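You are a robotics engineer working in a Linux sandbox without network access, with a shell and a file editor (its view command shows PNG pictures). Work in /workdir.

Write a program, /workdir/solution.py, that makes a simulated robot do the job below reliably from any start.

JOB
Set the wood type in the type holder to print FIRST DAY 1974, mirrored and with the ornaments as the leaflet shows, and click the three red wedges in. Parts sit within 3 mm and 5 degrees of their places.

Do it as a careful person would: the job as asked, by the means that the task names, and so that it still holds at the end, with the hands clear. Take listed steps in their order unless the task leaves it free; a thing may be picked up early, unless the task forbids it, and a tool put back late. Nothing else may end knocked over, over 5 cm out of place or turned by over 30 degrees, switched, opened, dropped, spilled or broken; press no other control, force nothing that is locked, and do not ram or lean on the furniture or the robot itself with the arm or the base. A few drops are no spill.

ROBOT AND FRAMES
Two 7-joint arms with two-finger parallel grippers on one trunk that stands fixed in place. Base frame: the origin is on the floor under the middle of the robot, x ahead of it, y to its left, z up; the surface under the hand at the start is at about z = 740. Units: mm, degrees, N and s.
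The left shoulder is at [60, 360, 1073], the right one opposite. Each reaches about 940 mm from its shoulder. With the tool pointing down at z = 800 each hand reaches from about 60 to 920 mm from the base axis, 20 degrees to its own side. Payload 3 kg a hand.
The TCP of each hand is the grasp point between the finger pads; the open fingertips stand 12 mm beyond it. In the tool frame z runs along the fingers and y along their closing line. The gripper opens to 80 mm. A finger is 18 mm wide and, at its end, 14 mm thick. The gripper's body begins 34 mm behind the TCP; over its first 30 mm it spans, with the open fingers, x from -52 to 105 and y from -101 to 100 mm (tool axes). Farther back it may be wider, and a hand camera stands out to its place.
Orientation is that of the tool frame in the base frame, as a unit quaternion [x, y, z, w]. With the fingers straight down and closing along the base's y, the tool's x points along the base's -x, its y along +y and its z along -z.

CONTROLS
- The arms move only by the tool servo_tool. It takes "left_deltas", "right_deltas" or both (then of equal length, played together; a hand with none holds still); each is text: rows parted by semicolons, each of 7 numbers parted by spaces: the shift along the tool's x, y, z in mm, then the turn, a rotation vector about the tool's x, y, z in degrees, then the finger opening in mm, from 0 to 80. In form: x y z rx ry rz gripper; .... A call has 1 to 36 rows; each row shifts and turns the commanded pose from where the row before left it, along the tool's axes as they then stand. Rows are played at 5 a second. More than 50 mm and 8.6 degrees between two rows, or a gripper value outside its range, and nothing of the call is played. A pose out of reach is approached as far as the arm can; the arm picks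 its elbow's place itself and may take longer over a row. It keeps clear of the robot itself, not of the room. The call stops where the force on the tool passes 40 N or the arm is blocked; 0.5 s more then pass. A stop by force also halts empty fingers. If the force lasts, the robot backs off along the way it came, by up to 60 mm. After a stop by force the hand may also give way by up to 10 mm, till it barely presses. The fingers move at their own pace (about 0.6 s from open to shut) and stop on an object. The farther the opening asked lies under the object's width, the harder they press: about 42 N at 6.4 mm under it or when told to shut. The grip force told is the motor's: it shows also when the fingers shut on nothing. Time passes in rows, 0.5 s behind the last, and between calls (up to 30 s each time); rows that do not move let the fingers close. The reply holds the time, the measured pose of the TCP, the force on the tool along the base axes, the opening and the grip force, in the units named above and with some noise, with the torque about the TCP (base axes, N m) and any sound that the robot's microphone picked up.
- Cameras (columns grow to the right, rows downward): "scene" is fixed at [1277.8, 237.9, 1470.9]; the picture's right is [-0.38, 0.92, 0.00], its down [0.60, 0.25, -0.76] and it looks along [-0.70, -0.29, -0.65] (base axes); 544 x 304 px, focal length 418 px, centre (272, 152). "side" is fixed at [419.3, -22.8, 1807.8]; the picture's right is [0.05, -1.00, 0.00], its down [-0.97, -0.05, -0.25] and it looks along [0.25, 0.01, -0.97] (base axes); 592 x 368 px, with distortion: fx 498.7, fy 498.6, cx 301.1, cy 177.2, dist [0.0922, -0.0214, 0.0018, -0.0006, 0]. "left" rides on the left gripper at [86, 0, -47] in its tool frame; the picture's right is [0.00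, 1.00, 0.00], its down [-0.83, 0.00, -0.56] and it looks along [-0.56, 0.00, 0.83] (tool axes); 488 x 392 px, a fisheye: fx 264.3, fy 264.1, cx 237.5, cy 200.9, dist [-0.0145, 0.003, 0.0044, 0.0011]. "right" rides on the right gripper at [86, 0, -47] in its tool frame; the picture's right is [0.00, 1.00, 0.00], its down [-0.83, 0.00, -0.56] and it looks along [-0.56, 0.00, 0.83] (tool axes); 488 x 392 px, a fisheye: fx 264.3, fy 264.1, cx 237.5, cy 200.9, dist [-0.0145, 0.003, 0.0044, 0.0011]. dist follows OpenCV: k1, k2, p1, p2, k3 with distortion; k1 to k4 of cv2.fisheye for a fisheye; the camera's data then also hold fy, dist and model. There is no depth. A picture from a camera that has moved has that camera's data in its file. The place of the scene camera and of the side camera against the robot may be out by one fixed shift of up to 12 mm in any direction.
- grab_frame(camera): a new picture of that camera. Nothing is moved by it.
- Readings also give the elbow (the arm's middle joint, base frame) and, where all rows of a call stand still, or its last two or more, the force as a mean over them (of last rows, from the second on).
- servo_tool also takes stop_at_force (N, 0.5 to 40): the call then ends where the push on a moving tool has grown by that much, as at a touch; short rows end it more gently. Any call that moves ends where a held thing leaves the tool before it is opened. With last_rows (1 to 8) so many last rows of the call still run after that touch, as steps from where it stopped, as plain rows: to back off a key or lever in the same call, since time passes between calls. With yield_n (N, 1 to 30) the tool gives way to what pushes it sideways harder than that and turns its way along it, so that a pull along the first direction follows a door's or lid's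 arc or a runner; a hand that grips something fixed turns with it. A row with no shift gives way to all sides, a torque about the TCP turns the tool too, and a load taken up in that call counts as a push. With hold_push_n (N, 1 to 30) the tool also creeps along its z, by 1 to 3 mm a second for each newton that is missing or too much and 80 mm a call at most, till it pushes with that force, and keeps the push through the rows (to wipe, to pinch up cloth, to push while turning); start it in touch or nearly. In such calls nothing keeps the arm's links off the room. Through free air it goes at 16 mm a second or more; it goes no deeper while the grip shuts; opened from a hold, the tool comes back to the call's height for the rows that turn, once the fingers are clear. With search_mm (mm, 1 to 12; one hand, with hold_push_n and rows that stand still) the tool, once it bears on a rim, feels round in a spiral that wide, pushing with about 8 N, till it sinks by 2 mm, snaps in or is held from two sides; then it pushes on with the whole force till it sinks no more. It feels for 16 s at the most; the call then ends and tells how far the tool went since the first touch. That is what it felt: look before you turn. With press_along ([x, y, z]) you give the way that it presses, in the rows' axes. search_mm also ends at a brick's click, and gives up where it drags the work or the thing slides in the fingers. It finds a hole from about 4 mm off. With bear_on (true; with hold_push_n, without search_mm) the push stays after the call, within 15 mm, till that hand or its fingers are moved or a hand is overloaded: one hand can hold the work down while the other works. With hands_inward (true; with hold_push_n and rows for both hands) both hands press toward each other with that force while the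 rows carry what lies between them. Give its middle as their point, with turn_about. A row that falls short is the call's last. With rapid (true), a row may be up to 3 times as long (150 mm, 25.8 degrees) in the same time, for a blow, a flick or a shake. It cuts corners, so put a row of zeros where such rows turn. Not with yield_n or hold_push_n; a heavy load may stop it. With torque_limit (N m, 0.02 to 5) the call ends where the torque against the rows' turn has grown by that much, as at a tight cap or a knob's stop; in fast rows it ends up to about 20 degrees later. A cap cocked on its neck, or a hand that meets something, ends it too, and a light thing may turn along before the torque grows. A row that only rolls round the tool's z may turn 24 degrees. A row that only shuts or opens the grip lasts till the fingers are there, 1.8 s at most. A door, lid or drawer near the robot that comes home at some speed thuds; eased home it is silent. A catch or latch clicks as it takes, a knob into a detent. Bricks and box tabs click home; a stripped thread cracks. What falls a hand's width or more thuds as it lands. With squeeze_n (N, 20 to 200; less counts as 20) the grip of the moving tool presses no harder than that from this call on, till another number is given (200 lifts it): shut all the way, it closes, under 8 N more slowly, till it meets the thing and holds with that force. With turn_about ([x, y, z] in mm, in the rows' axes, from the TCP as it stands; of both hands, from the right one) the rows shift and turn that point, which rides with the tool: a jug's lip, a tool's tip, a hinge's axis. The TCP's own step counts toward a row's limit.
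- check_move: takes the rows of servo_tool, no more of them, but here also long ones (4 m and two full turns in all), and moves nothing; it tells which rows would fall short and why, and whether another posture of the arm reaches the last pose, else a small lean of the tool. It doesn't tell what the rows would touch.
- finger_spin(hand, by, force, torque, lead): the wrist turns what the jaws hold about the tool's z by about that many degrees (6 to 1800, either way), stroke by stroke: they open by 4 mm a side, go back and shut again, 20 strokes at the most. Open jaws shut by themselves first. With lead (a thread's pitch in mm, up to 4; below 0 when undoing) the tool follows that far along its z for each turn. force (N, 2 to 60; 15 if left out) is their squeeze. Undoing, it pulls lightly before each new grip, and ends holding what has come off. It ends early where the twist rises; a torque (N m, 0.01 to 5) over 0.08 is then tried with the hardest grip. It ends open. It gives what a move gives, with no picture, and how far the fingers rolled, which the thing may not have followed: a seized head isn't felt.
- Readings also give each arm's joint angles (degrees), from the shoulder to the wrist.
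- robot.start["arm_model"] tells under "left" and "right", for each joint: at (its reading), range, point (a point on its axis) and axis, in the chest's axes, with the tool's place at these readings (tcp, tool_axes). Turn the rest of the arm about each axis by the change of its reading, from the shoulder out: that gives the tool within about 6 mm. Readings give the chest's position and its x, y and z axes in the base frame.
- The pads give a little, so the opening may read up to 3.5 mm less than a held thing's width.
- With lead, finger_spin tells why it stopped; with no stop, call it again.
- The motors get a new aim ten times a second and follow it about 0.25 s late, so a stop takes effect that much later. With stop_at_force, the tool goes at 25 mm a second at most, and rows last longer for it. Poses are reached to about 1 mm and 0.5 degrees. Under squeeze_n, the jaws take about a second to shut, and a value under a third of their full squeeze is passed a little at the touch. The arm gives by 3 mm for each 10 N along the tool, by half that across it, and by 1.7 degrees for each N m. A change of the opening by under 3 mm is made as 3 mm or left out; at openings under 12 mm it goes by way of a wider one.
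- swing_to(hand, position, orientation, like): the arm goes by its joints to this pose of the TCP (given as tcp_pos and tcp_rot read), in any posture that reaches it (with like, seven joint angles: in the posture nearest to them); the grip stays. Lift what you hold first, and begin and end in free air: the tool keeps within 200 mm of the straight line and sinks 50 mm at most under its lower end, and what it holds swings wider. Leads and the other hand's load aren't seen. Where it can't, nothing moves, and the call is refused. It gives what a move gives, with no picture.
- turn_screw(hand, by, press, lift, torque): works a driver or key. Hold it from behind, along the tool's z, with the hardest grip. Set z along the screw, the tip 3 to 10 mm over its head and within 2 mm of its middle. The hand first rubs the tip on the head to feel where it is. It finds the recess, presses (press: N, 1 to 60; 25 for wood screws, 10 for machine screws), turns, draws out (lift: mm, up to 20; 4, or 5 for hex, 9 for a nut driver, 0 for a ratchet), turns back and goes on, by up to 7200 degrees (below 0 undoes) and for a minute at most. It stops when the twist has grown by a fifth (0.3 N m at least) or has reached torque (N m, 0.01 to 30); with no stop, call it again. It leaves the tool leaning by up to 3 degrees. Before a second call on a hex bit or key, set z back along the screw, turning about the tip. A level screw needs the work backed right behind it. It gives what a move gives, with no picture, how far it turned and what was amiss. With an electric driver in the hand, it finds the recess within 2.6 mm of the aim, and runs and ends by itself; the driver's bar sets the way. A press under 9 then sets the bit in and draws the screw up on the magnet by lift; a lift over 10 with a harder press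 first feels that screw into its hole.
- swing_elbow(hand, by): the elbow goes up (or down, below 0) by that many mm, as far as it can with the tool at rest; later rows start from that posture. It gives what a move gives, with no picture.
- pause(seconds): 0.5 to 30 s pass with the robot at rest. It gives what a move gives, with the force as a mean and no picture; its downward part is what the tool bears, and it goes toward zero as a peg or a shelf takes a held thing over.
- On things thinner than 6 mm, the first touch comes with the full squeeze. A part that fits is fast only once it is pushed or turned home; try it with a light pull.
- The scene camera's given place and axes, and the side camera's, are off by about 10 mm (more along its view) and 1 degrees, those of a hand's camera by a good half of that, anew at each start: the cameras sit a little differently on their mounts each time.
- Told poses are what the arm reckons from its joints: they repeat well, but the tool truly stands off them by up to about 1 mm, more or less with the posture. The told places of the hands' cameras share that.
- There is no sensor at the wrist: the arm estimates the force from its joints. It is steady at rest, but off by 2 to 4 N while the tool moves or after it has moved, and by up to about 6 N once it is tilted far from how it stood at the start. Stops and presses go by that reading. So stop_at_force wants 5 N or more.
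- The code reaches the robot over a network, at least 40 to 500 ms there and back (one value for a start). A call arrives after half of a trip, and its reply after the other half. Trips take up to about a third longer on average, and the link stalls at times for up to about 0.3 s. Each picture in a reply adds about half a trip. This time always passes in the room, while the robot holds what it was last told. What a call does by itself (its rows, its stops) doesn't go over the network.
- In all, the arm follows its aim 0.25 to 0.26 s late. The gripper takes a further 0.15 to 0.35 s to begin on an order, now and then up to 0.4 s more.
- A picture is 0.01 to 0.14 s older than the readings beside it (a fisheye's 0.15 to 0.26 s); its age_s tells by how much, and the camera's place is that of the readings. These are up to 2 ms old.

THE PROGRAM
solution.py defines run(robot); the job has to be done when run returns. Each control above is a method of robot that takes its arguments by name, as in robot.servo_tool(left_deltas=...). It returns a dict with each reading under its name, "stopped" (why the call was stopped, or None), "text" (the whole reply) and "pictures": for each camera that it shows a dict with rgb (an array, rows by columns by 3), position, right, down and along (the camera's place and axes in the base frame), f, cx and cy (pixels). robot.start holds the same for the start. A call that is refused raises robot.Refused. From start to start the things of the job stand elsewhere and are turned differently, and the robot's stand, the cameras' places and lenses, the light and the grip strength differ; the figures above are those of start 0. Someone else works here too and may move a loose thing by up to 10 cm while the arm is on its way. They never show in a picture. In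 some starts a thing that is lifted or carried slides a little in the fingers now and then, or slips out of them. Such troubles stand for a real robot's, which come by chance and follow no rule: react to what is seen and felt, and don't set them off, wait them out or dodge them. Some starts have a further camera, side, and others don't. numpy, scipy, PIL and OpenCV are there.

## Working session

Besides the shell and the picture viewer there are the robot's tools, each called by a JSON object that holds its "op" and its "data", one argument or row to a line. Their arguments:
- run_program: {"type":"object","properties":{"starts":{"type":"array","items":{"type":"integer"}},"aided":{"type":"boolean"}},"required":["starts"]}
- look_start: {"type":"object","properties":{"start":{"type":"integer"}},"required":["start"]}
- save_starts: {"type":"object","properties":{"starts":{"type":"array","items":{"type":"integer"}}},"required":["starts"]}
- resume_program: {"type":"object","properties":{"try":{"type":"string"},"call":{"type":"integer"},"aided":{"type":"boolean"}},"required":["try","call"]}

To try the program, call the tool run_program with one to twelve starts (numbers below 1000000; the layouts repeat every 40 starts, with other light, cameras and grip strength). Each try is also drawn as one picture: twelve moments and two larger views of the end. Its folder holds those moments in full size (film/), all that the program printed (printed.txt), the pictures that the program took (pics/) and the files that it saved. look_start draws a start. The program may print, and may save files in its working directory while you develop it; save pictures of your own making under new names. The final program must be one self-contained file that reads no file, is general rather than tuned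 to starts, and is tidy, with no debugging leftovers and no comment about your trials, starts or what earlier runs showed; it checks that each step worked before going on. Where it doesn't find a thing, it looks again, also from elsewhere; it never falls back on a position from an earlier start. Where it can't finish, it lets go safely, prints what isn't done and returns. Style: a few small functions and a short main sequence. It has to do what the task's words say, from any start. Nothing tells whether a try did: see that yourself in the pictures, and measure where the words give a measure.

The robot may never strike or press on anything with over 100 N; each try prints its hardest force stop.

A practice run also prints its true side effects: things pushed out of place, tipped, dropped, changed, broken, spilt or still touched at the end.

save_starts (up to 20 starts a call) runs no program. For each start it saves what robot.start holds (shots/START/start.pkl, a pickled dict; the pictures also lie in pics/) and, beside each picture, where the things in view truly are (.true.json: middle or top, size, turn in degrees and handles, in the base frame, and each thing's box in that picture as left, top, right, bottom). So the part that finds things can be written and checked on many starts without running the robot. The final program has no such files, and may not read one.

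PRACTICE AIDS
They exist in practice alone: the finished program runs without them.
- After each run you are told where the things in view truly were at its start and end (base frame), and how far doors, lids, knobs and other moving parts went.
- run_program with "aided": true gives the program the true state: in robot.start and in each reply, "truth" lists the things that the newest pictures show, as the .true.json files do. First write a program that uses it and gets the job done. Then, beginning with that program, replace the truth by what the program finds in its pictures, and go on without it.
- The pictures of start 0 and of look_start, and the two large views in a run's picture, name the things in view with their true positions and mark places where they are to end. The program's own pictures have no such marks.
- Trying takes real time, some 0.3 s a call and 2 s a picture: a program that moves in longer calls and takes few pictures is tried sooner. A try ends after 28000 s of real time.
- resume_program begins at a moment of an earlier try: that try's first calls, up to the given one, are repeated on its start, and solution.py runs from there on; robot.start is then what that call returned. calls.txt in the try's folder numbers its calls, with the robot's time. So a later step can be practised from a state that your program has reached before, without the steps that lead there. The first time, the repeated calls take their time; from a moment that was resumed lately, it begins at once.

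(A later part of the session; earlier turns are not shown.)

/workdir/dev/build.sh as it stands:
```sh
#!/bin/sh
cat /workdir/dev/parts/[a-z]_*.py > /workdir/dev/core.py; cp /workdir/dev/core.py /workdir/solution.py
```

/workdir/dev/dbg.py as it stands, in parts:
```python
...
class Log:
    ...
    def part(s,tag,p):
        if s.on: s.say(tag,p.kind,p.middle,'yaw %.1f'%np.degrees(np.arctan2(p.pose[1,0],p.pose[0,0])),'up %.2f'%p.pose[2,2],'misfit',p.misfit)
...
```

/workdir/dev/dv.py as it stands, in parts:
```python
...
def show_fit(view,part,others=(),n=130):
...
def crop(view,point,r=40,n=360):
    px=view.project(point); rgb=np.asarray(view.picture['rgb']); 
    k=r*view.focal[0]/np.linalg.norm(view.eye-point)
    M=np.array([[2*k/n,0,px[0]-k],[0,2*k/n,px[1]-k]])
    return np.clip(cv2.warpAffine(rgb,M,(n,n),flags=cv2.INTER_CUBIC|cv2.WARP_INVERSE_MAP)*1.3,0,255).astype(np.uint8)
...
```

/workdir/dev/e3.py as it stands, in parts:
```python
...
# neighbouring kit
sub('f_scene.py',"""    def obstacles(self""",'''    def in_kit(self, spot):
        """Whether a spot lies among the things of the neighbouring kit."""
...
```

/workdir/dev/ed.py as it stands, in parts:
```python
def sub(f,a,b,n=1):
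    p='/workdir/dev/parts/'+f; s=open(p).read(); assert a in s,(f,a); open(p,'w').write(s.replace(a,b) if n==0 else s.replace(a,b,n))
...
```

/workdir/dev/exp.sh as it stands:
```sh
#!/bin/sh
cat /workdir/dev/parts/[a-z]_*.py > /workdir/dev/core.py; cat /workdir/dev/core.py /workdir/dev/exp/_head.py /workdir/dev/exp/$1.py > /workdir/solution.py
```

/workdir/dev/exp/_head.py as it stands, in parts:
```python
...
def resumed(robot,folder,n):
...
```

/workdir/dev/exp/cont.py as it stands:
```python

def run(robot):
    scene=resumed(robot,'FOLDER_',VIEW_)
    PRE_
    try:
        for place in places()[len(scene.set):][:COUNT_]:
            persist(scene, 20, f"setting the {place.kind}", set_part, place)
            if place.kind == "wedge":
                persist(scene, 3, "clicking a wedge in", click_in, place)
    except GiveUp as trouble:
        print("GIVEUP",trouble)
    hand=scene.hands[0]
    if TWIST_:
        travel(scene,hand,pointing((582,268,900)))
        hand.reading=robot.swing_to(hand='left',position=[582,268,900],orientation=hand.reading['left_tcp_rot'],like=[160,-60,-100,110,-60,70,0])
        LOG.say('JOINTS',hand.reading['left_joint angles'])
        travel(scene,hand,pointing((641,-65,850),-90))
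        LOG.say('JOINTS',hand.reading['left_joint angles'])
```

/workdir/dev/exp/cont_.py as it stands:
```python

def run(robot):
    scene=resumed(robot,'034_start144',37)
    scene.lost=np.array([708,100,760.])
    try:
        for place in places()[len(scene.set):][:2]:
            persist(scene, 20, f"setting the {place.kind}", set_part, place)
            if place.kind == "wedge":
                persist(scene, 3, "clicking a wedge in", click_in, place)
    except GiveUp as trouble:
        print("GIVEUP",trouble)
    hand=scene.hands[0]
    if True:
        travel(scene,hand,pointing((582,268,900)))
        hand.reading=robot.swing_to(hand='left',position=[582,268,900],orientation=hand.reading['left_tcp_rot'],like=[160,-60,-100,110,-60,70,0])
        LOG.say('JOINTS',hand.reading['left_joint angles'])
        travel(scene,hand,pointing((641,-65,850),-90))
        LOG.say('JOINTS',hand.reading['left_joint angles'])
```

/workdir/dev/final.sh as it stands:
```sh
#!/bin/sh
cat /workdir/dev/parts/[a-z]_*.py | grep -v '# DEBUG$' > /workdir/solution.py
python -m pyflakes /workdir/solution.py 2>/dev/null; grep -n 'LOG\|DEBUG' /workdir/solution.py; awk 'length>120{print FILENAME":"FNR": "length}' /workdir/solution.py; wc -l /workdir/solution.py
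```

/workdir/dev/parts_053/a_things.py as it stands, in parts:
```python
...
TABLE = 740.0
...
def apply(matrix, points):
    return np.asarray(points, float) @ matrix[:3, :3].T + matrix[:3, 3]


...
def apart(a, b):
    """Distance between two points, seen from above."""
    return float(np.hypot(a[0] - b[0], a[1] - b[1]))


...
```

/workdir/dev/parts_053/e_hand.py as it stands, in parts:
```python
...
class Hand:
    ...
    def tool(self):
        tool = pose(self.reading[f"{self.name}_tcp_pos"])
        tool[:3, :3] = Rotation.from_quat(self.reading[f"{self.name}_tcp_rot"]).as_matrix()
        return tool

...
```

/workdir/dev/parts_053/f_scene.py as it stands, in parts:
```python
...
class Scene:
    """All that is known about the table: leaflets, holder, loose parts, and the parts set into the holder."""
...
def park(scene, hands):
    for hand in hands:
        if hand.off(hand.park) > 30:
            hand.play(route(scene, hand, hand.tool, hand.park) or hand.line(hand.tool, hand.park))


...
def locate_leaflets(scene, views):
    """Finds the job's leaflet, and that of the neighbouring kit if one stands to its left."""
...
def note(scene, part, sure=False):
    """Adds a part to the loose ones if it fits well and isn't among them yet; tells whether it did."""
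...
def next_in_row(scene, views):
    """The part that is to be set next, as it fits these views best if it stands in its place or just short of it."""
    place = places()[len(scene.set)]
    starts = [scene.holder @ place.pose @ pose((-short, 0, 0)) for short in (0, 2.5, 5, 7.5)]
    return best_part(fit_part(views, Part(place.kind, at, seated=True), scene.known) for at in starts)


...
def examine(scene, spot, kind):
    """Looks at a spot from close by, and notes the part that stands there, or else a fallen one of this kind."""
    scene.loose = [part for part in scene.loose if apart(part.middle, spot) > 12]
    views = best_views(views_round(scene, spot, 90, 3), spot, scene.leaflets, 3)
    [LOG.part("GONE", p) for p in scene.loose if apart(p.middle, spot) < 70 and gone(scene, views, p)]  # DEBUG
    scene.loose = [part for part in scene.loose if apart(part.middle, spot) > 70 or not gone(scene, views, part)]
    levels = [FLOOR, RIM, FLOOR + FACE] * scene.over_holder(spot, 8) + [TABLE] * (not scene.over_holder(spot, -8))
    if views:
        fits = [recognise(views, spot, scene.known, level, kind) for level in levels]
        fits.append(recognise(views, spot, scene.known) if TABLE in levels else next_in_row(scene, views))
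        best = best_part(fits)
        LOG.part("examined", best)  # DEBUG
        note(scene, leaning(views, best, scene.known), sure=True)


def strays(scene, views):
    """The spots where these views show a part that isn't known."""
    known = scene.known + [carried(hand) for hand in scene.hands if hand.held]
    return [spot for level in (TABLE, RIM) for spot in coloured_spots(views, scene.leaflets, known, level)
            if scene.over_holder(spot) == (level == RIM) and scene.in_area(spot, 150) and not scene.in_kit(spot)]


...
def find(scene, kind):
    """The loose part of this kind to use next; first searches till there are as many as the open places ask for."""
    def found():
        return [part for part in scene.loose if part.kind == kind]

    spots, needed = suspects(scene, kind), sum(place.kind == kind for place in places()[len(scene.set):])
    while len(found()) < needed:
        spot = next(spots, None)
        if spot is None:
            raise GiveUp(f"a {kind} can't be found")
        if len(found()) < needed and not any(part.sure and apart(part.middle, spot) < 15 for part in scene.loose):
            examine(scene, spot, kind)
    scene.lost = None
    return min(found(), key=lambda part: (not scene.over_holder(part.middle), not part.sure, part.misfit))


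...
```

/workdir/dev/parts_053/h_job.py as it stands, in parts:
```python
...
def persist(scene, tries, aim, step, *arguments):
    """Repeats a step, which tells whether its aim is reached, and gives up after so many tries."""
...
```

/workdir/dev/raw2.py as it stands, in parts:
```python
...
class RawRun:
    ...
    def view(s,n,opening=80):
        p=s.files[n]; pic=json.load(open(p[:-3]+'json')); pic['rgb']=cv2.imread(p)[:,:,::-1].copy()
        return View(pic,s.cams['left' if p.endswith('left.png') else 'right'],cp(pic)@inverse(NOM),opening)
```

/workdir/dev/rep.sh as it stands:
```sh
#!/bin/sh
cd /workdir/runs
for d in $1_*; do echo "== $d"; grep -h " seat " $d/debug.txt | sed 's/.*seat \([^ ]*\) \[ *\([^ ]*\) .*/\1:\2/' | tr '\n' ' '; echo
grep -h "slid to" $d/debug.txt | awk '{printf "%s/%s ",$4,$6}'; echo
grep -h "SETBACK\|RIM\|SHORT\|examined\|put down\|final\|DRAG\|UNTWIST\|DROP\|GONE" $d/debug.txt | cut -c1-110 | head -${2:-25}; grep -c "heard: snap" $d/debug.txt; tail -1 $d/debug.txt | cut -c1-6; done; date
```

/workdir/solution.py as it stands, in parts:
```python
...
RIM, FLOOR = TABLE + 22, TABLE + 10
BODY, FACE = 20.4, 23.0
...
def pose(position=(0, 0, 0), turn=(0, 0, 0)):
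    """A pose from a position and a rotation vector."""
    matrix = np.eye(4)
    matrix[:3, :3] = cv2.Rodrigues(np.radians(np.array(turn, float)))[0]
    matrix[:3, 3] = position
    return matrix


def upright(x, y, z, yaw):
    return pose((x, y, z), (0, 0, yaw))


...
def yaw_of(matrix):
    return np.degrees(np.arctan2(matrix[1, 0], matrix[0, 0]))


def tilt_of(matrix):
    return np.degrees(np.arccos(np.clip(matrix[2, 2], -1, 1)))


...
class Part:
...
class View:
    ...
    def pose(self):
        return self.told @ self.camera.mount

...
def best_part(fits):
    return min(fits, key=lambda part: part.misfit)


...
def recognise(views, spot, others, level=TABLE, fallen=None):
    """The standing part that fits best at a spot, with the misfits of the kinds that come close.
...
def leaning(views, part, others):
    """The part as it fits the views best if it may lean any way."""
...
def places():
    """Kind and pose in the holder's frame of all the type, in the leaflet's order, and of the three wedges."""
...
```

View /workdir/view/ends.png

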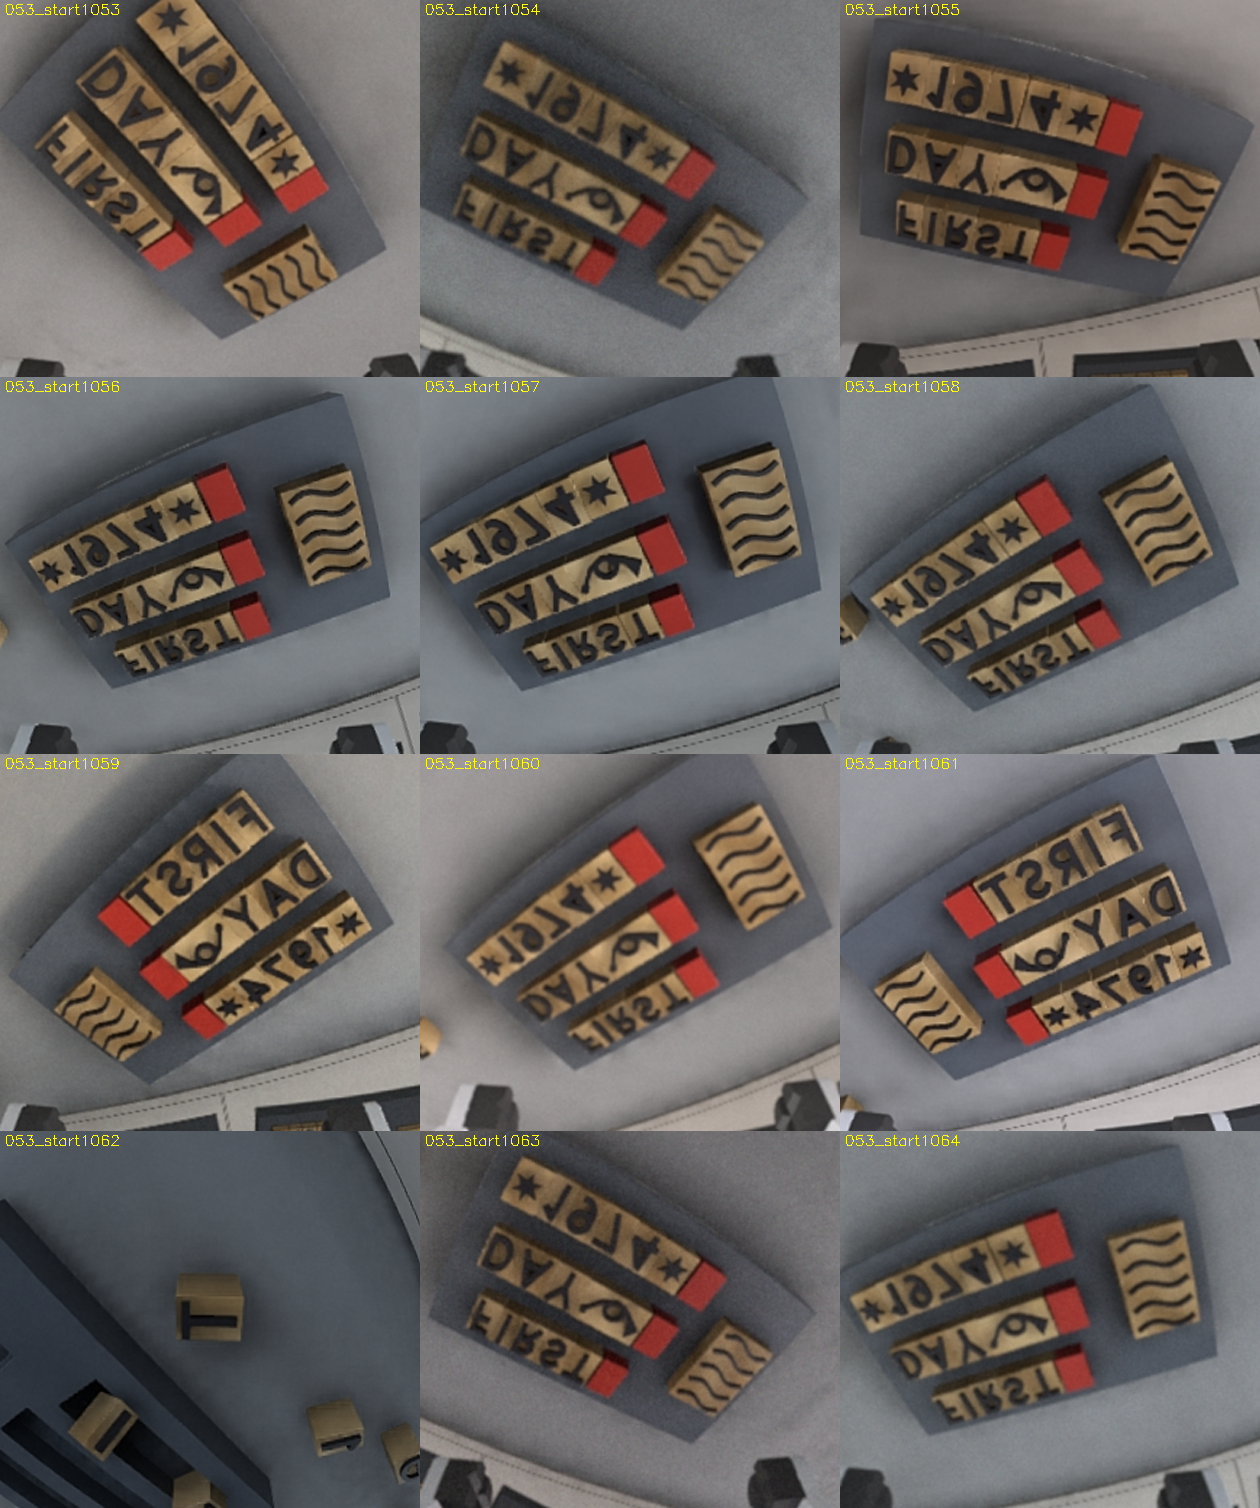

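```bash
cd /workdir/dev; sh build.sh >/dev/null; cp final_053.py /workdir/solution.py; cat > t112.py <<'EOF'
from raw2 import *
R=RawRun('053_start1062',upright(675,-10,RIM,-90),upto=84)
H=R.holder; print(H[:3,3],yaw_of(H))
views=[R.view(n) for n in (121,123,125)]
F=Part('F',H@places()[0].pose@pose((-2,0,0)),seated=True); known=[F]
spot=np.array([710,-5,775.])
t=time.process_time()
fits=[recognise(views,spot,known,l,'I') for l in (FLOOR,RIM,FLOOR+FACE)]
for f in fits: print(f.middle,tilt_of(f.pose),yaw_of(f.pose),f.misfit,f.seated)
b=best_part(fits); l=leaning(views,b,known); print(l.middle,tilt_of(l.pose),l.pose[:3,:3],l.misfit,time.process_time()-t)
ims=[np.hstack([np.vstack([crop(v,np.array([710,-5,767.]),26,260)]) for v in views]+[np.hstack([show_fit(v,l,known) for v in views])])]
cv2.imwrite('/workdir/view/a.png',np.vstack(ims)[:,:,::-1])
EOF
python t112.py
```

```text
left 7 [0.4  0.42 0.83 0.53 0.29 0.39 0.6 ]
right 6 [0.6  0.52 0.39 0.25 0.32 0.15]
[674.71  -9.01 762.  ] -90.08184765044463
[707.89  -3.52 762.8 ] 180.0 -86.44339162130633 0.27671425597882154 True
[707.26  -7.6  767.  ] 90.0 22.53898466300663 0.2840695138019044 False
[704.48  -1.68 778.  ] 90.0 66.49675879040036 0.3157006911844952 False
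[708.52  -4.17 765.23] 43.99487768993959 [[-0.01  0.72  0.69]
 [-1.   -0.01 -0.01]
 [-0.   -0.69  0.72]] 0.06866667076287118 29.148487713999998
```

```bash
cd /workdir/dev; cat > t113.py <<'EOF'
from raw2 import *
R=RawRun('053_start1062',upright(675,-10,RIM,-90),upto=84)
sc=Scene(Rb); sc.holder=R.holder; locate_leaflets(sc,[R.view(n) for n in sorted(R.files)[1:3]])
sc.area=cv2.convexHull(np.float32([[500,-300],[850,-300],[850,400],[500,400]]))
sc.set=[Part('F',places()[0].pose@pose((-2,0,0)))]
sc.loose=[Part('T',upright(764,6,TABLE,53)),Part('1',upright(776,-73,TABLE,-110)),Part('F',upright(541,-10,TABLE,-86))]
wide=[R.view(n) for n in (116,118)]
print(strays(sc,wide),[strays(sc,[v]) for v in wide])
for ns in ((121,123,125),(129,131,133),(136,138,140),(143,145,147),(150,152,154)):
    views=[R.view(n) for n in ns]
    spot=np.r_[np.mean([apply(v.tool,(86-90/1.6,0,0))[:2] for v in views],axis=0),775]
    fits=[recognise(views,spot,sc.known,l,'I') for l in (FLOOR,RIM,FLOOR+FACE)]+[next_in_row(sc,views)]
    print(spot,[(f.middle,round(f.misfit,3)) for f in fits])
    l=leaning(views,best_part(fits),sc.known); print('  ->',l.middle,tilt_of(l.pose),l.misfit)
EOF
python t113.py
```

```text
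left 7 [0.4  0.42 0.83 0.53 0.29 0.39 0.6 ]
right 6 [0.6  0.52 0.39 0.25 0.32 0.15]
[array([ 832., -266.,  753.]), array([ 586., -100.,  753.]), array([ 628., -202.,  753.]), array([ 782., -218.,  753.]), array([ 570., -228.,  753.]), array([574., 198., 753.]), array([584., 264., 753.]), array([ 796., -116.,  753.]), array([ 668., -156.,  753.]), array([660., 182., 753.]), array([544.,  54., 753.]), array([664., 268., 753.]), array([616., 206., 753.]), array([616., 320., 753.]), array([ 736., -274.,  753.]), array([708.,  -6., 775.])] [[array([ 832., -266.,  753.]), array([ 636., -200.,  753.]), array([ 782., -218.,  753.]), array([ 664., -154.,  753.]), array([574., 198., 753.]), array([584., 264., 753.]), array([ 796., -116.,  753.]), array([660., 182., 753.]), array([544.,  54., 753.]), array([664., 268., 753.]), array([614., 206., 753.]), array([600., -92., 753.]), array([616., 320., 753.]), array([ 736., -274.,  753.]), array([702.,  -6., 775.])], [array([ 586., -100.,  753.]), array([ 628., -202.,  753.]), array([542.,  52., 753.]), array([662., 182., 753.]), array([ 570., -228.,  753.]), array([574., 200., 753.]), array([ 670., -156.,  753.]), array([618., 208., 753.]), array([ 796., -112.,  753.]), array([596., 246., 753.]), array([708.,  -8., 775.])]]
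[708.56  -6.06 775.  ] [(array([707.87,  -3.53, 762.8 ]), 0.277), (array([707.09,  -7.54, 767.  ]), 0.285), (array([704.57,  -1.56, 778.  ]), 0.317), (array([708.47, -55.47, 760.2 ]), 0.256)]
  -> [708.47 -55.47 760.2 ] 0.0 0.2555627791893087
[708.4   -8.12 775.  ] [(array([707.84,  -3.51, 762.8 ]), 0.278), (array([707.08,  -7.68, 767.  ]), 0.28), (array([704.16,  -1.99, 778.  ]), 0.309), (array([708.22, -55.57, 760.2 ]), 0.258)]
  -> [708.22 -55.57 760.2 ] 0.0 0.25809287196635144
[704.02  -5.72 775.  ] [(array([707.84,  -3.62, 762.8 ]), 0.267), (array([708.2,  -0.6, 767. ]), 0.269), (array([703.45,  -2.06, 778.  ]), 0.3), (array([708.36, -55.49, 760.2 ]), 0.251)]
  -> [705.6  -59.17 757.96] 79.9406586442973 0.16571880429658792
[708.36  -6.09 775.  ] [(array([707.97,  -3.5 , 762.8 ]), 0.274), (array([707.09,  -7.58, 767.  ]), 0.286), (array([704.5 ,  -1.25, 778.  ]), 0.318), (array([708.29, -55.41, 760.2 ]), 0.258)]
  -> [708.29 -55.41 760.2 ] 0.0 0.2576926250552838
[709.26  -7.78 775.  ] [(array([708.15,  -3.33, 762.8 ]), 0.277), (array([707.09,  -7.43, 767.  ]), 0.282), (array([704.66,  -1.92, 778.  ]), 0.31), (array([708.26, -55.35, 760.2 ]), 0.252)]
  -> [708.26 -55.35 760.2 ] 0.0 0.2521033745906124
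```

```bash
cd /workdir/dev; python - <<'EOF'
from ed import *
sub('f_scene.py','''        fits.append(recognise(views, spot, scene.known) if TABLE in levels else next_in_row(scene, views))
        best = best_part(fits)
        LOG.part("examined", best)  # DEBUG
        note(scene, leaning(views, best, scene.known), sure=True)
''','''        if TABLE in levels:
            fits.append(recognise(views, spot, scene.known))
        elif apart((in_row := next_in_row(scene, views)).middle, spot) < 14:
            fits.append(in_row)
        LOG.part("examined", best_part(fits))  # DEBUG
        note(scene, leaning(views, best_part(fits), scene.known), sure=True)
''')
sub('f_scene.py','''f"a {kind} can't be found"''','''f"the {kind} can't be found"''')
EOF
sh build.sh; python unused.py
```

```text
def run
undefined set()
longest [(27, 'fit_holder'), (21, 'rim_in_view'), (21, 'find_leaflet'), (19, 'suspects'), (19, 'recognise'), (19, '__init__')]
```

{"op": "run_program", "data": {
  "starts": [1062,1040]
}}

```text
start 1062: the program ran to its end; ended at 1132 s after 572 calls; force stops 0; side effects: none; picture: runs/054_start1062/film.png
truly, at the start (base frame, mm): type holder middle [675.0, -10.0, 751.0], turned -90.0 degrees; letter f type middle [751.0, -129.0, 752.0], turned -132.0 degrees; letter i type middle [553.0, 102.0, 752.0], turned 65.0 degrees; letter r type middle [716.0, 369.0, 752.0], turned -15.0 degrees; letter s type middle [541.0, -10.0, 752.0], turned -86.0 degrees; letter t type middle [764.0, 5.0, 752.0], turned 53.0 degrees; letter d type middle [798.0, -118.0, 752.0], turned -6.0 degrees; letter a type middle [563.0, -239.0, 752.0], turned -139.0 degrees; letter y type middle [615.0, 209.0, 752.0], turned -128.0 degrees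; post horn type middle [625.0, -207.0, 752.0], turned -3.0 degrees; star type middle [573.0, 201.0, 752.0], turned -96.0 degrees; figure one type middle [776.0, -74.0, 752.0], turned -110.0 degrees; figure nine type middle [617.0, 340.0, 752.0], turned -177.0 degrees; figure seven type middle [541.0, 52.0, 752.0], turned 163.0 degrees; figure four type middle [583.0, 268.0, 752.0], turned -155.0 degrees; star type middle [660.0, 185.0, 752.0], turned -87.0 degrees
truly, at the end (base frame, mm): type holder middle [675.0, -10.0, 751.0], turned -90.0 degrees; letter f type middle [709.0, -68.0, 762.0], turned -90.0 degrees; letter i type middle [709.0, -56.0, 762.0], turned 91.0 degrees; letter r type middle [709.0, -44.0, 762.0], turned -89.0 degrees; letter s type middle [708.0, -29.0, 762.0], turned -89.0 degrees; letter t type middle [709.0, -14.0, 762.0], turned -89.0 degrees; letter d type middle [675.0, -73.0, 762.0], turned -90.0 degrees; letter a type middle [675.0, -57.0, 762.0], turned -90.0 degrees; letter y type middle [675.0, -40.0, 762.0], turned -90.0 degrees; post horn type middle [675.0, -15.0, 762.0], turned -90.0 degrees; star type middle [641.0, -76.0, 762.0], turned -90.0 degrees; figure one type middle [641.0, -62.0, 762.0], turned -90.0 degrees; figure nine type middle [641.0, -50.0, 762.0], turned -90.0 degrees; figure seven type middle [642.0, -36.0, 762.0], turned -90.0 degrees; figure four type middle [642.0, -20.0, 762.0], turned -90.0 degrees; star type middle [641.0, -4.0, 762.0], turned -91.0 degrees
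While setting the 4: the arm falls short.
While setting the 4: the arm falls short.
The type is set and the three wedges have clicked in.

start 1040: the program ran to its end; ended at 1597 s after 708 calls; force stops 0; side effects: none; picture: runs/054_start1040/film.png
truly, at the start (base frame, mm): type holder middle [708.0, 3.0, 751.0], turned -91.0 degrees; letter f type middle [584.0, 51.0, 752.0], turned -4.0 degrees; letter i type middle [475.0, 44.0, 752.0], turned -118.0 degrees; letter r type middle [745.0, 303.0, 752.0], turned 5.0 degrees; letter s type middle [566.0, -271.0, 752.0], turned -5.0 degrees; letter t type middle [803.0, 129.0, 752.0], turned -130.0 degrees; letter d type middle [660.0, -381.0, 752.0], turned -9.0 degrees; letter a type middle [777.0, -339.0, 752.0], turned -36.0 degrees; letter y type middle [718.0, 192.0, 752.0], turned -141.0 degrees; post horn type middle [870.0, -339.0, 752.0], turned -11.0 degrees; star type middle [658.0, 370.0, 752.0], turned -152.0 degrees; figure one type middle [729.0, -192.0, 752.0], turned 69.0 degrees; figure nine type middle [669.0, 217.0, 752.0], turned 168.0 degrees; figure seven type middle [775.0, 202.0, 752.0], turned 65.0 degrees; figure four type middle [742.0, 147.0, 752.0], turned -80.0 degrees; star type middle [667.0, 162.0, 752.0], turned -108.0 degrees
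truly, at the end (base frame, mm): type holder middle [708.0, 3.0, 751.0], turned -91.0 degrees; letter f type middle [741.0, -55.0, 762.0], turned -90.0 degrees; letter i type middle [742.0, -44.0, 762.0], turned -90.0 degrees; letter r type middle [742.0, -31.0, 762.0], turned -90.0 degrees; letter s type middle [742.0, -17.0, 762.0], turned 89.0 degrees; letter t type middle [742.0, -2.0, 762.0], turned -91.0 degrees; letter d type middle [707.0, -61.0, 762.0], turned -91.0 degrees; letter a type middle [707.0, -44.0, 762.0], turned -91.0 degrees; letter y type middle [708.0, -27.0, 762.0], turned -91.0 degrees; post horn type middle [708.0, -3.0, 762.0], turned -91.0 degrees; star type middle [674.0, -63.0, 762.0], turned -90.0 degrees; figure one type middle [674.0, -49.0, 762.0], turned -90.0 degrees; figure nine type middle [674.0, -36.0, 762.0], turned -90.0 degrees; figure seven type middle [674.0, -22.0, 762.0], turned -90.0 degrees; figure four type middle [675.0, -7.0, 762.0], turned -90.0 degrees; star type middle [675.0, 9.0, 762.0], turned -90.0 degrees
While setting the T: the T has slipped out of the fingers.
While setting the T: the T isn't as it was seen before.
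While setting the 1: the 1 has slipped out of the fingers.
While setting the wedge: the wedge isn't as it was seen before.
While setting the wedge: the wedge has slipped out of the fingers.
The type is set and the three wedges have clicked in.
```

```bash
cd /workdir/dev; cat cont.sh; sed -n '106,118p' /workdir/runs/053_start1062/calls.txt; sh rep.sh 054 12 | grep -v '^[-0-9]'
```

```text
#!/bin/sh
sed "s/FOLDER_/$1/; s/VIEW_/$2/; s/COUNT_/$3/; s/PRE_/$4/; s/TWIST_/${5:-False}/" /workdir/dev/exp/cont.py > /workdir/dev/exp/cont_.py; sh /workdir/dev/exp.sh cont_
106 239.9 s servo_tool
107 240.1 s grab_frame
108 246.0 s servo_tool
109 246.3 s grab_frame
110 279.7 s servo_tool
111 279.9 s grab_frame
112 283.7 s servo_tool
113 283.9 s grab_frame
114 289.7 s servo_tool
115 289.9 s grab_frame
116 323.1 s servo_tool
117 323.3 s grab_frame
118 327.1 s servo_tool
== 054_start1040
F:-3.01 I:-1.67 R:-1.15 S:-0.38 T:-0.18 D:-4.31 A:-0.67 Y:-1.15 horn:-1.23 star:-2.9 1:-1.04 9:0.27 7:-0.32 4:0.13 star:0.71 waves:0.22 wedge:-0.2 wedge:0.29 wedge:1.15 
 471 put down [560.   0. 740.] tilt 0.00 tool tilt 1.04
 492 SETBACK the T has slipped out of the fingers
 502 SETBACK the T isn't as it was seen before
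 537 examined E [ 664.75 -158.99  750.2 ] yaw -88.7 up 1.00 misfit 0.20
 600 examined T [ 722.67 -206.94  747.8 ] yaw 76.3 up 0.00 misfit 0.40
 641 examined T [ 722.29 -206.66  750.3 ] yaw 59.5 up 0.00 misfit 0.40
 687 examined T [ 723.85 -206.51  747.8 ] yaw 75.1 up 0.00 misfit 0.37
 735 examined T [ 725.6  -203.56  747.8 ] yaw -107.4 up 0.00 misfit 0.34
 784 examined T [562.11   0.05 750.2 ] yaw -119.7 up 1.00 misfit 0.13
 898 examined T [741.76  -1.45 759.92] yaw -90.6 up 1.00 misfit 0.14
== 054_start1062
F:-1.01 I:-1.56 R:-1.19 S:-1. T:-0.59 D:-4.44 A:0.16 Y:-0.28 horn:-0.78 star:-0.52 1:0.4 9:0.57 7:-1.17 4:0.26 star:0.01 waves:0.85 wedge:0.13 wedge:-0.16 wedge:0.27 
 322 put down [520. -80. 740.] tilt 0.00 tool tilt 10.00
 456 put down [540. -40. 740.] tilt 0.00 tool tilt 0.00
 603 RIM 10.64
 696 put down [540. -40. 740.] tilt 0.00 tool tilt 0.00
 846 SHORT [163.6, -98.8, -89.5, 83.9, -97.1, 85.5, -24.3]
 853 SHORT [163.7, -98.6, -89.8, 84.6, -96.9, 85.3, -21.5]
 856 SETBACK the arm falls short
 861 SHORT [163.7, -98.7, -89.6, 84.8, -97.3, 85.2, -21.9]
 867 SHORT [163.6, -98.8, -89.8, 84.8, -97.1, 85.0, -21.7]
 869 SETBACK the arm falls short
 880 put down [540.   0. 740.] tilt 0.00 tool tilt 0.00
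 894 UNTWIST [5.5, -38.8, -34.4, 164.4, -26.8, 52.2, -5.7]
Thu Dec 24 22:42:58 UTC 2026
```

```bash
cd /workdir/dev; sed -n '90,105p' /workdir/runs/053_start1062/calls.txt | tr '\n' ';'; cat exp.sh; cat exp/cont.py; n=$(grep -n 'T has slipped' /workdir/runs/054_start1040/debug.txt | head -1 | cut -d: -f1); sed -n "$((n-10)),$((n+75))p" /workdir/runs/054_start1040/debug.txt | grep -v ' view \|  move' | cut -c1-150
```

```text
90 175.5 s servo_tool;91 176.8 s servo_tool;92 179.4 s servo_tool;93 181.1 s pause;94 183.8 s servo_tool;95 183.9 s grab_frame;96 187.8 s servo_tool;97 188.0 s grab_frame;98 192.5 s servo_tool;99 192.7 s grab_frame;100 196.5 s servo_tool;101 196.7 s grab_frame;102 202.5 s servo_tool;103 202.7 s grab_frame;104 235.8 s servo_tool;105 236.0 s grab_frame;#!/bin/sh
cat /workdir/dev/parts/[a-z]_*.py > /workdir/dev/core.py; cat /workdir/dev/core.py /workdir/dev/exp/_head.py /workdir/dev/exp/$1.py > /workdir/solution.py

def run(robot):
    scene=resumed(robot,'FOLDER_',VIEW_)
    PRE_
    try:
        for place in places()[len(scene.set):][:COUNT_]:
            persist(scene, 20, f"setting the {place.kind}", set_part, place)
            if place.kind == "wedge":
                persist(scene, 3, "clicking a wedge in", click_in, place)
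    except GiveUp as trouble:
        print("GIVEUP",trouble)
    hand=scene.hands[0]
    if TWIST_:
        travel(scene,hand,pointing((582,268,900)))
        hand.reading=robot.swing_to(hand='left',position=[582,268,900],orientation=hand.reading['left_tcp_rot'],like=[160,-60,-100,110,-60,70,0])
        LOG.say('JOINTS',hand.reading['left_joint angles'])
        travel(scene,hand,pointing((641,-65,850),-90))
        LOG.say('JOINTS',hand.reading['left_joint angles'])
 478 approach T left Grip(heading=0, pitch=0, roll=0, depth=4.2, ahead=-1.7000000000000002, aside=0.0) 0
 485 note T [563.03  -0.92 750.2 ] yaw -119.8 up 1.00 misfit 0.13
 492 SETBACK the T has slipped out of the fingers
 493 approach T right Grip(heading=180, pitch=0, roll=0, depth=4.2, ahead=1.7000000000000002, aside=0.0) 0
 502 UNLIKE R [ 664.04 -158.7   750.2 ] yaw 90.8 up 1.00 misfit 0.11
 502 SETBACK the T isn't as it was seen before
 510 holder [707.86   4.27 761.73] yaw -90.69 tilt [0.04 0.04] share 0.99
 537 examined E [ 664.75 -158.99  750.2 ] yaw -88.7 up 1.00 misfit 0.20
 566 note E [ 664.75 -158.99  750.2 ] yaw -88.7 up 1.00 misfit 0.20
 600 examined T [ 722.67 -206.94  747.8 ] yaw 76.3 up 0.00 misfit 0.40
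 613 note T [ 722.67 -206.94  747.8 ] yaw 76.3 up 0.00 misfit 0.40
 641 examined T [ 722.29 -206.66  750.3 ] yaw 59.5 up 0.00 misfit 0.40
 655 note T [ 722.29 -206.66  750.3 ] yaw 59.5 up 0.00 misfit 0.40
 687 examined T [ 723.85 -206.51  747.8 ] yaw 75.1 up 0.00 misfit 0.37
 700 note T [ 723.85 -206.51  747.8 ] yaw 75.1 up 0.00 misfit 0.37
 735 examined T [ 725.6  -203.56  747.8 ] yaw -107.4 up 0.00 misfit 0.34
 747 note T [ 725.6  -203.56  747.8 ] yaw -107.4 up 0.00 misfit 0.34
 784 examined T [562.11   0.05 750.2 ] yaw -119.7 up 1.00 misfit 0.13
 805 note T [562.11   0.05 750.2 ] yaw -119.7 up 1.00 misfit 0.13
 805 approach T left Grip(heading=0, pitch=0, roll=0, depth=4.2, ahead=-1.7000000000000002, aside=0.0) 1
 833 note T [563.66  -0.34 750.2 ] yaw -119.9 up 1.00 misfit 0.13
 841 aim 2.69 drop 1.80
 845 holder [708.7    2.61 761.96] yaw -90.71 tilt [ 0.11 -0.07] share 1.00
 845 hold T change [-0.47  0.35  0.  ] [ 0. -0. -0.] misfit 0.14
 845 hold T change [-1.52  0.28 -0.56] [-0.   -7.24 -0.  ] misfit 0.14
 845 aim 2.66 drop 1.80
```

```bash
cd /workdir/dev; cat exp/_head.py; grep -n ' view \|approach\|seat' /workdir/runs/054_start1062/debug.txt | sed -n '30,46p' | cut -c1-100
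```

```text
import pickle
def load_states(folder):
    out=[]; f=open('/workdir/runs/'+folder+'/views.pkl','rb')
    while True:
        try: out.append(pickle.load(f))
        except Exception: return out
def resumed(robot,folder,n):
    L=load_states(folder); e=L[n]; scene=Scene(robot); LOG.start(scene)
    for hand in scene.hands:
        mine=[x for x in L[:n+1] if x['hand']==hand.name]
        later=[x for x in L if x['hand']==hand.name]
        if 'mounts' in e: hand.mount=e['mounts'][hand.name]; hand.balance=e['balances'][hand.name]
        elif later: hand.mount=later[-1]['mount']; hand.balance=mine[-1]['balance']
        hand.opening=hand.width
        if e['hand']==hand.name and e['held']: hand.held=Part(*e['held']); hand.opening=0
    scene.holder=e['holder']; scene.leaflets=e['leaflets']; scene.area=e['area']
    scene.fixtures=np.vstack([leaflet_points(l,i>0) for i,l in enumerate(scene.leaflets)])
    scene.loose=[Part(*p) for p in e['loose']]; scene.set=[Part(*p) for p in e['set']]
    return scene
def truth(reply,*names):
    for t in reply.get('truth',[]):
        if not names or any(n in t['name'] for n in names): LOG.say('TRUTH',t['name'],t.get('centre'),t.get('size'),t.get('turn'),{k:v for k,v in t.items() if k not in('name','centre','size','turn','box')})
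83: 105 calibration view 0.97 1.00
87: 113 view 25 left elbow [298.0, 232.9, 1258.1]
89: 114 calibration view 0.97 1.00
91: 116 view 26 left elbow [309.2, 224.0, 1234.9]
92: 116 calibration view 0.95 1.00
94: 119 view 27 left elbow [252.1, 187.1, 1272.1]
96: 120 calibration view 1.00 1.00
98: 123 view 28 left elbow [246.0, 203.9, 1290.9]
100: 123 calibration view 0.98 1.00
102: 126 view 29 left elbow [251.1, 159.1, 1246.1]
104: 127 calibration view 0.98 1.00
139: 192 approach F right Grip(heading=180, pitch=0, roll=0, depth=4.2, ahead=3.0, aside=0.0) 0
142: 221 view 30 right elbow [360.0, -318.0, 1195.0]
151: 236 view 31 right elbow [355.0, -271.0, 1182.1]
165: 253 view 32 right elbow [354.9, -271.9, 1181.1]
167: 253 seat F [-1.01  0.03 -0.  ] yaw -1.07 misfit 0.10
168: 254 approach I right Grip(heading=0, pitch=0, roll=0, depth=4.2, ahead=4.5, aside=0.0) 0
```

```bash
cd /workdir/dev; cp -r parts parts_054; cat > exp/jam.py <<'EOF'

def run(robot):
    scene=resumed(robot,'054_start1062',33)
    scene.loose=[p for p in scene.loose if p.kind!='I']
    scene.lost=scene.hands[1].tool[:3,3].copy()
    try:
        for place in places()[len(scene.set):][:2]:
            persist(scene, 20, f"setting the {place.kind}", set_part, place)
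    except GiveUp as trouble:
        print("GIVEUP",trouble)
    park(scene,scene.hands)
EOF
sh exp.sh jam
```

```text
(no output)
```

{"op": "resume_program", "data": {
  "try": "053_start1062",
  "call": 93
}}

```text
start 1062: the program ran to its end; ended at 372 s after 78 calls; force stops 0; side effects: none; picture: runs/055_start1062/film.png
truly, at the start (base frame, mm): type holder middle [675.0, -10.0, 751.0], turned -90.0 degrees; letter f type middle [751.0, -129.0, 752.0], turned -132.0 degrees; letter i type middle [553.0, 102.0, 752.0], turned 65.0 degrees; letter r type middle [716.0, 369.0, 752.0], turned -15.0 degrees; letter s type middle [541.0, -10.0, 752.0], turned -86.0 degrees; letter t type middle [764.0, 5.0, 752.0], turned 53.0 degrees; letter d type middle [798.0, -118.0, 752.0], turned -6.0 degrees; letter a type middle [563.0, -239.0, 752.0], turned -139.0 degrees; letter y type middle [615.0, 209.0, 752.0], turned -128.0 degrees; post horn type middle [625.0, -207.0, 752.0], turned -3.0 degrees; star type middle [573.0, 201.0, 752.0], turned -96.0 degrees; figure one type middle [776.0, -74.0, 752.0], turned -110.0 degrees; figure nine type middle [617.0, 340.0, 752.0], turned -177.0 degrees; figure seven type middle [541.0, 52.0, 752.0], turned 163.0 degrees; figure four type middle [583.0, 268.0, 752.0], turned -155.0 degrees; star type middle [660.0, 185.0, 752.0], turned -87.0 degrees
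truly, at the end (base frame, mm): type holder middle [675.0, -10.0, 751.0], turned -90.0 degrees; letter f type middle [708.0, -66.0, 762.0], turned -91.0 degrees; letter i type middle [708.0, -54.0, 762.0], turned 90.0 degrees; letter r type middle [709.0, -42.0, 762.0], turned -91.0 degrees; letter s type middle [541.0, -10.0, 752.0], turned -86.0 degrees; letter t type middle [764.0, 5.0, 752.0], turned 53.0 degrees; letter d type middle [798.0, -118.0, 752.0], turned -6.0 degrees; letter a type middle [563.0, -239.0, 752.0], turned -139.0 degrees; letter y type middle [615.0, 209.0, 752.0], turned -128.0 degrees; post horn type middle [625.0, -207.0, 752.0], turned -3.0 degrees; star type middle [573.0, 201.0, 752.0], turned -96.0 degrees; figure one type middle [776.0, -74.0, 752.0], turned -110.0 degrees; figure nine type middle [617.0, 340.0, 752.0], turned -177.0 degrees; figure seven type middle [541.0, 52.0, 752.0], turned 163.0 degrees; figure four type middle [583.0, 268.0, 752.0], turned -155.0 degrees; star type middle [660.0, 185.0, 752.0], turned -87.0 degrees
```

```bash
cd /workdir/dev; grep -h "SETBACK\|examined\|put down\|seat \|note I" /workdir/runs/055_start1062/debug.txt | cut -c1-120; sh final.sh; python unused.py; cp /workdir/solution.py final_056.py; grep -n '#' /workdir/solution.py | cut -c1-140; grep -n 'open(\|pickle\|truth\|sys\b\|os\.' /workdir/solution.py
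```

```text
 164 examined I [707.51  -3.38 762.8 ] yaw 92.7 up -1.00 misfit 0.27
 178 note I [708.16  -4.1  765.13] yaw 88.4 up 0.72 misfit 0.07
 205 note I [708.25  -4.59 765.13] yaw 89.2 up 0.72 misfit 0.06
 221 put down [520. -80. 740.] tilt 0.00 tool tilt 44.03
 238 note I [519.09 -79.09 750.2 ] yaw 60.2 up 1.00 misfit 0.05
 264 seat I [-1.76 -0.41  0.  ] yaw 0.46 misfit 0.07
 294 put down [520. -80. 740.] tilt 0.00 tool tilt 10.00
 342 seat R [-1.22  0.16 -0.  ] yaw -0.73 misfit 0.16
1861 /workdir/solution.py
def run
undefined set()
longest [(27, 'fit_holder'), (21, 'rim_in_view'), (20, 'find_leaflet'), (19, 'suspects'), (19, 'recognise'), (19, '__init__')]
21:# ---------------------------------------------------------------- what the things look like
28:# Width along the row, depth across it and the strokes of the face, mirrored as they are cut.
55:# The holder seen from above: its outline and its pockets as middle x, middle y, length, width.
58:EDGE = -1.1  # where its edges show, against its top
59:# What the leaflet puts into each pocket, from its right end on; a wedge closes each of the three rows.
62:# Leaflets are A3 sheets that lean back. Their dark and their grey pictures, as corners leftward and upward of the
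63:# middle of the foot: first the job's leaflet, then that of the neighbouring kit.
124:# ---------------------------------------------------------------- poses
219:# ---------------------------------------------------------------- pictures
425:# ---------------------------------------------------------------- finding the leaflets and the holder
621:# ---------------------------------------------------------------- finding the parts
736:# ---------------------------------------------------------------- the hands
923:# ---------------------------------------------------------------- what is where
1276:# ---------------------------------------------------------------- planning
1485:# ---------------------------------------------------------------- taking a part up and putting it down
1605:# ---------------------------------------------------------------- setting a part into the holder
1810:# ---------------------------------------------------------------- the job
```

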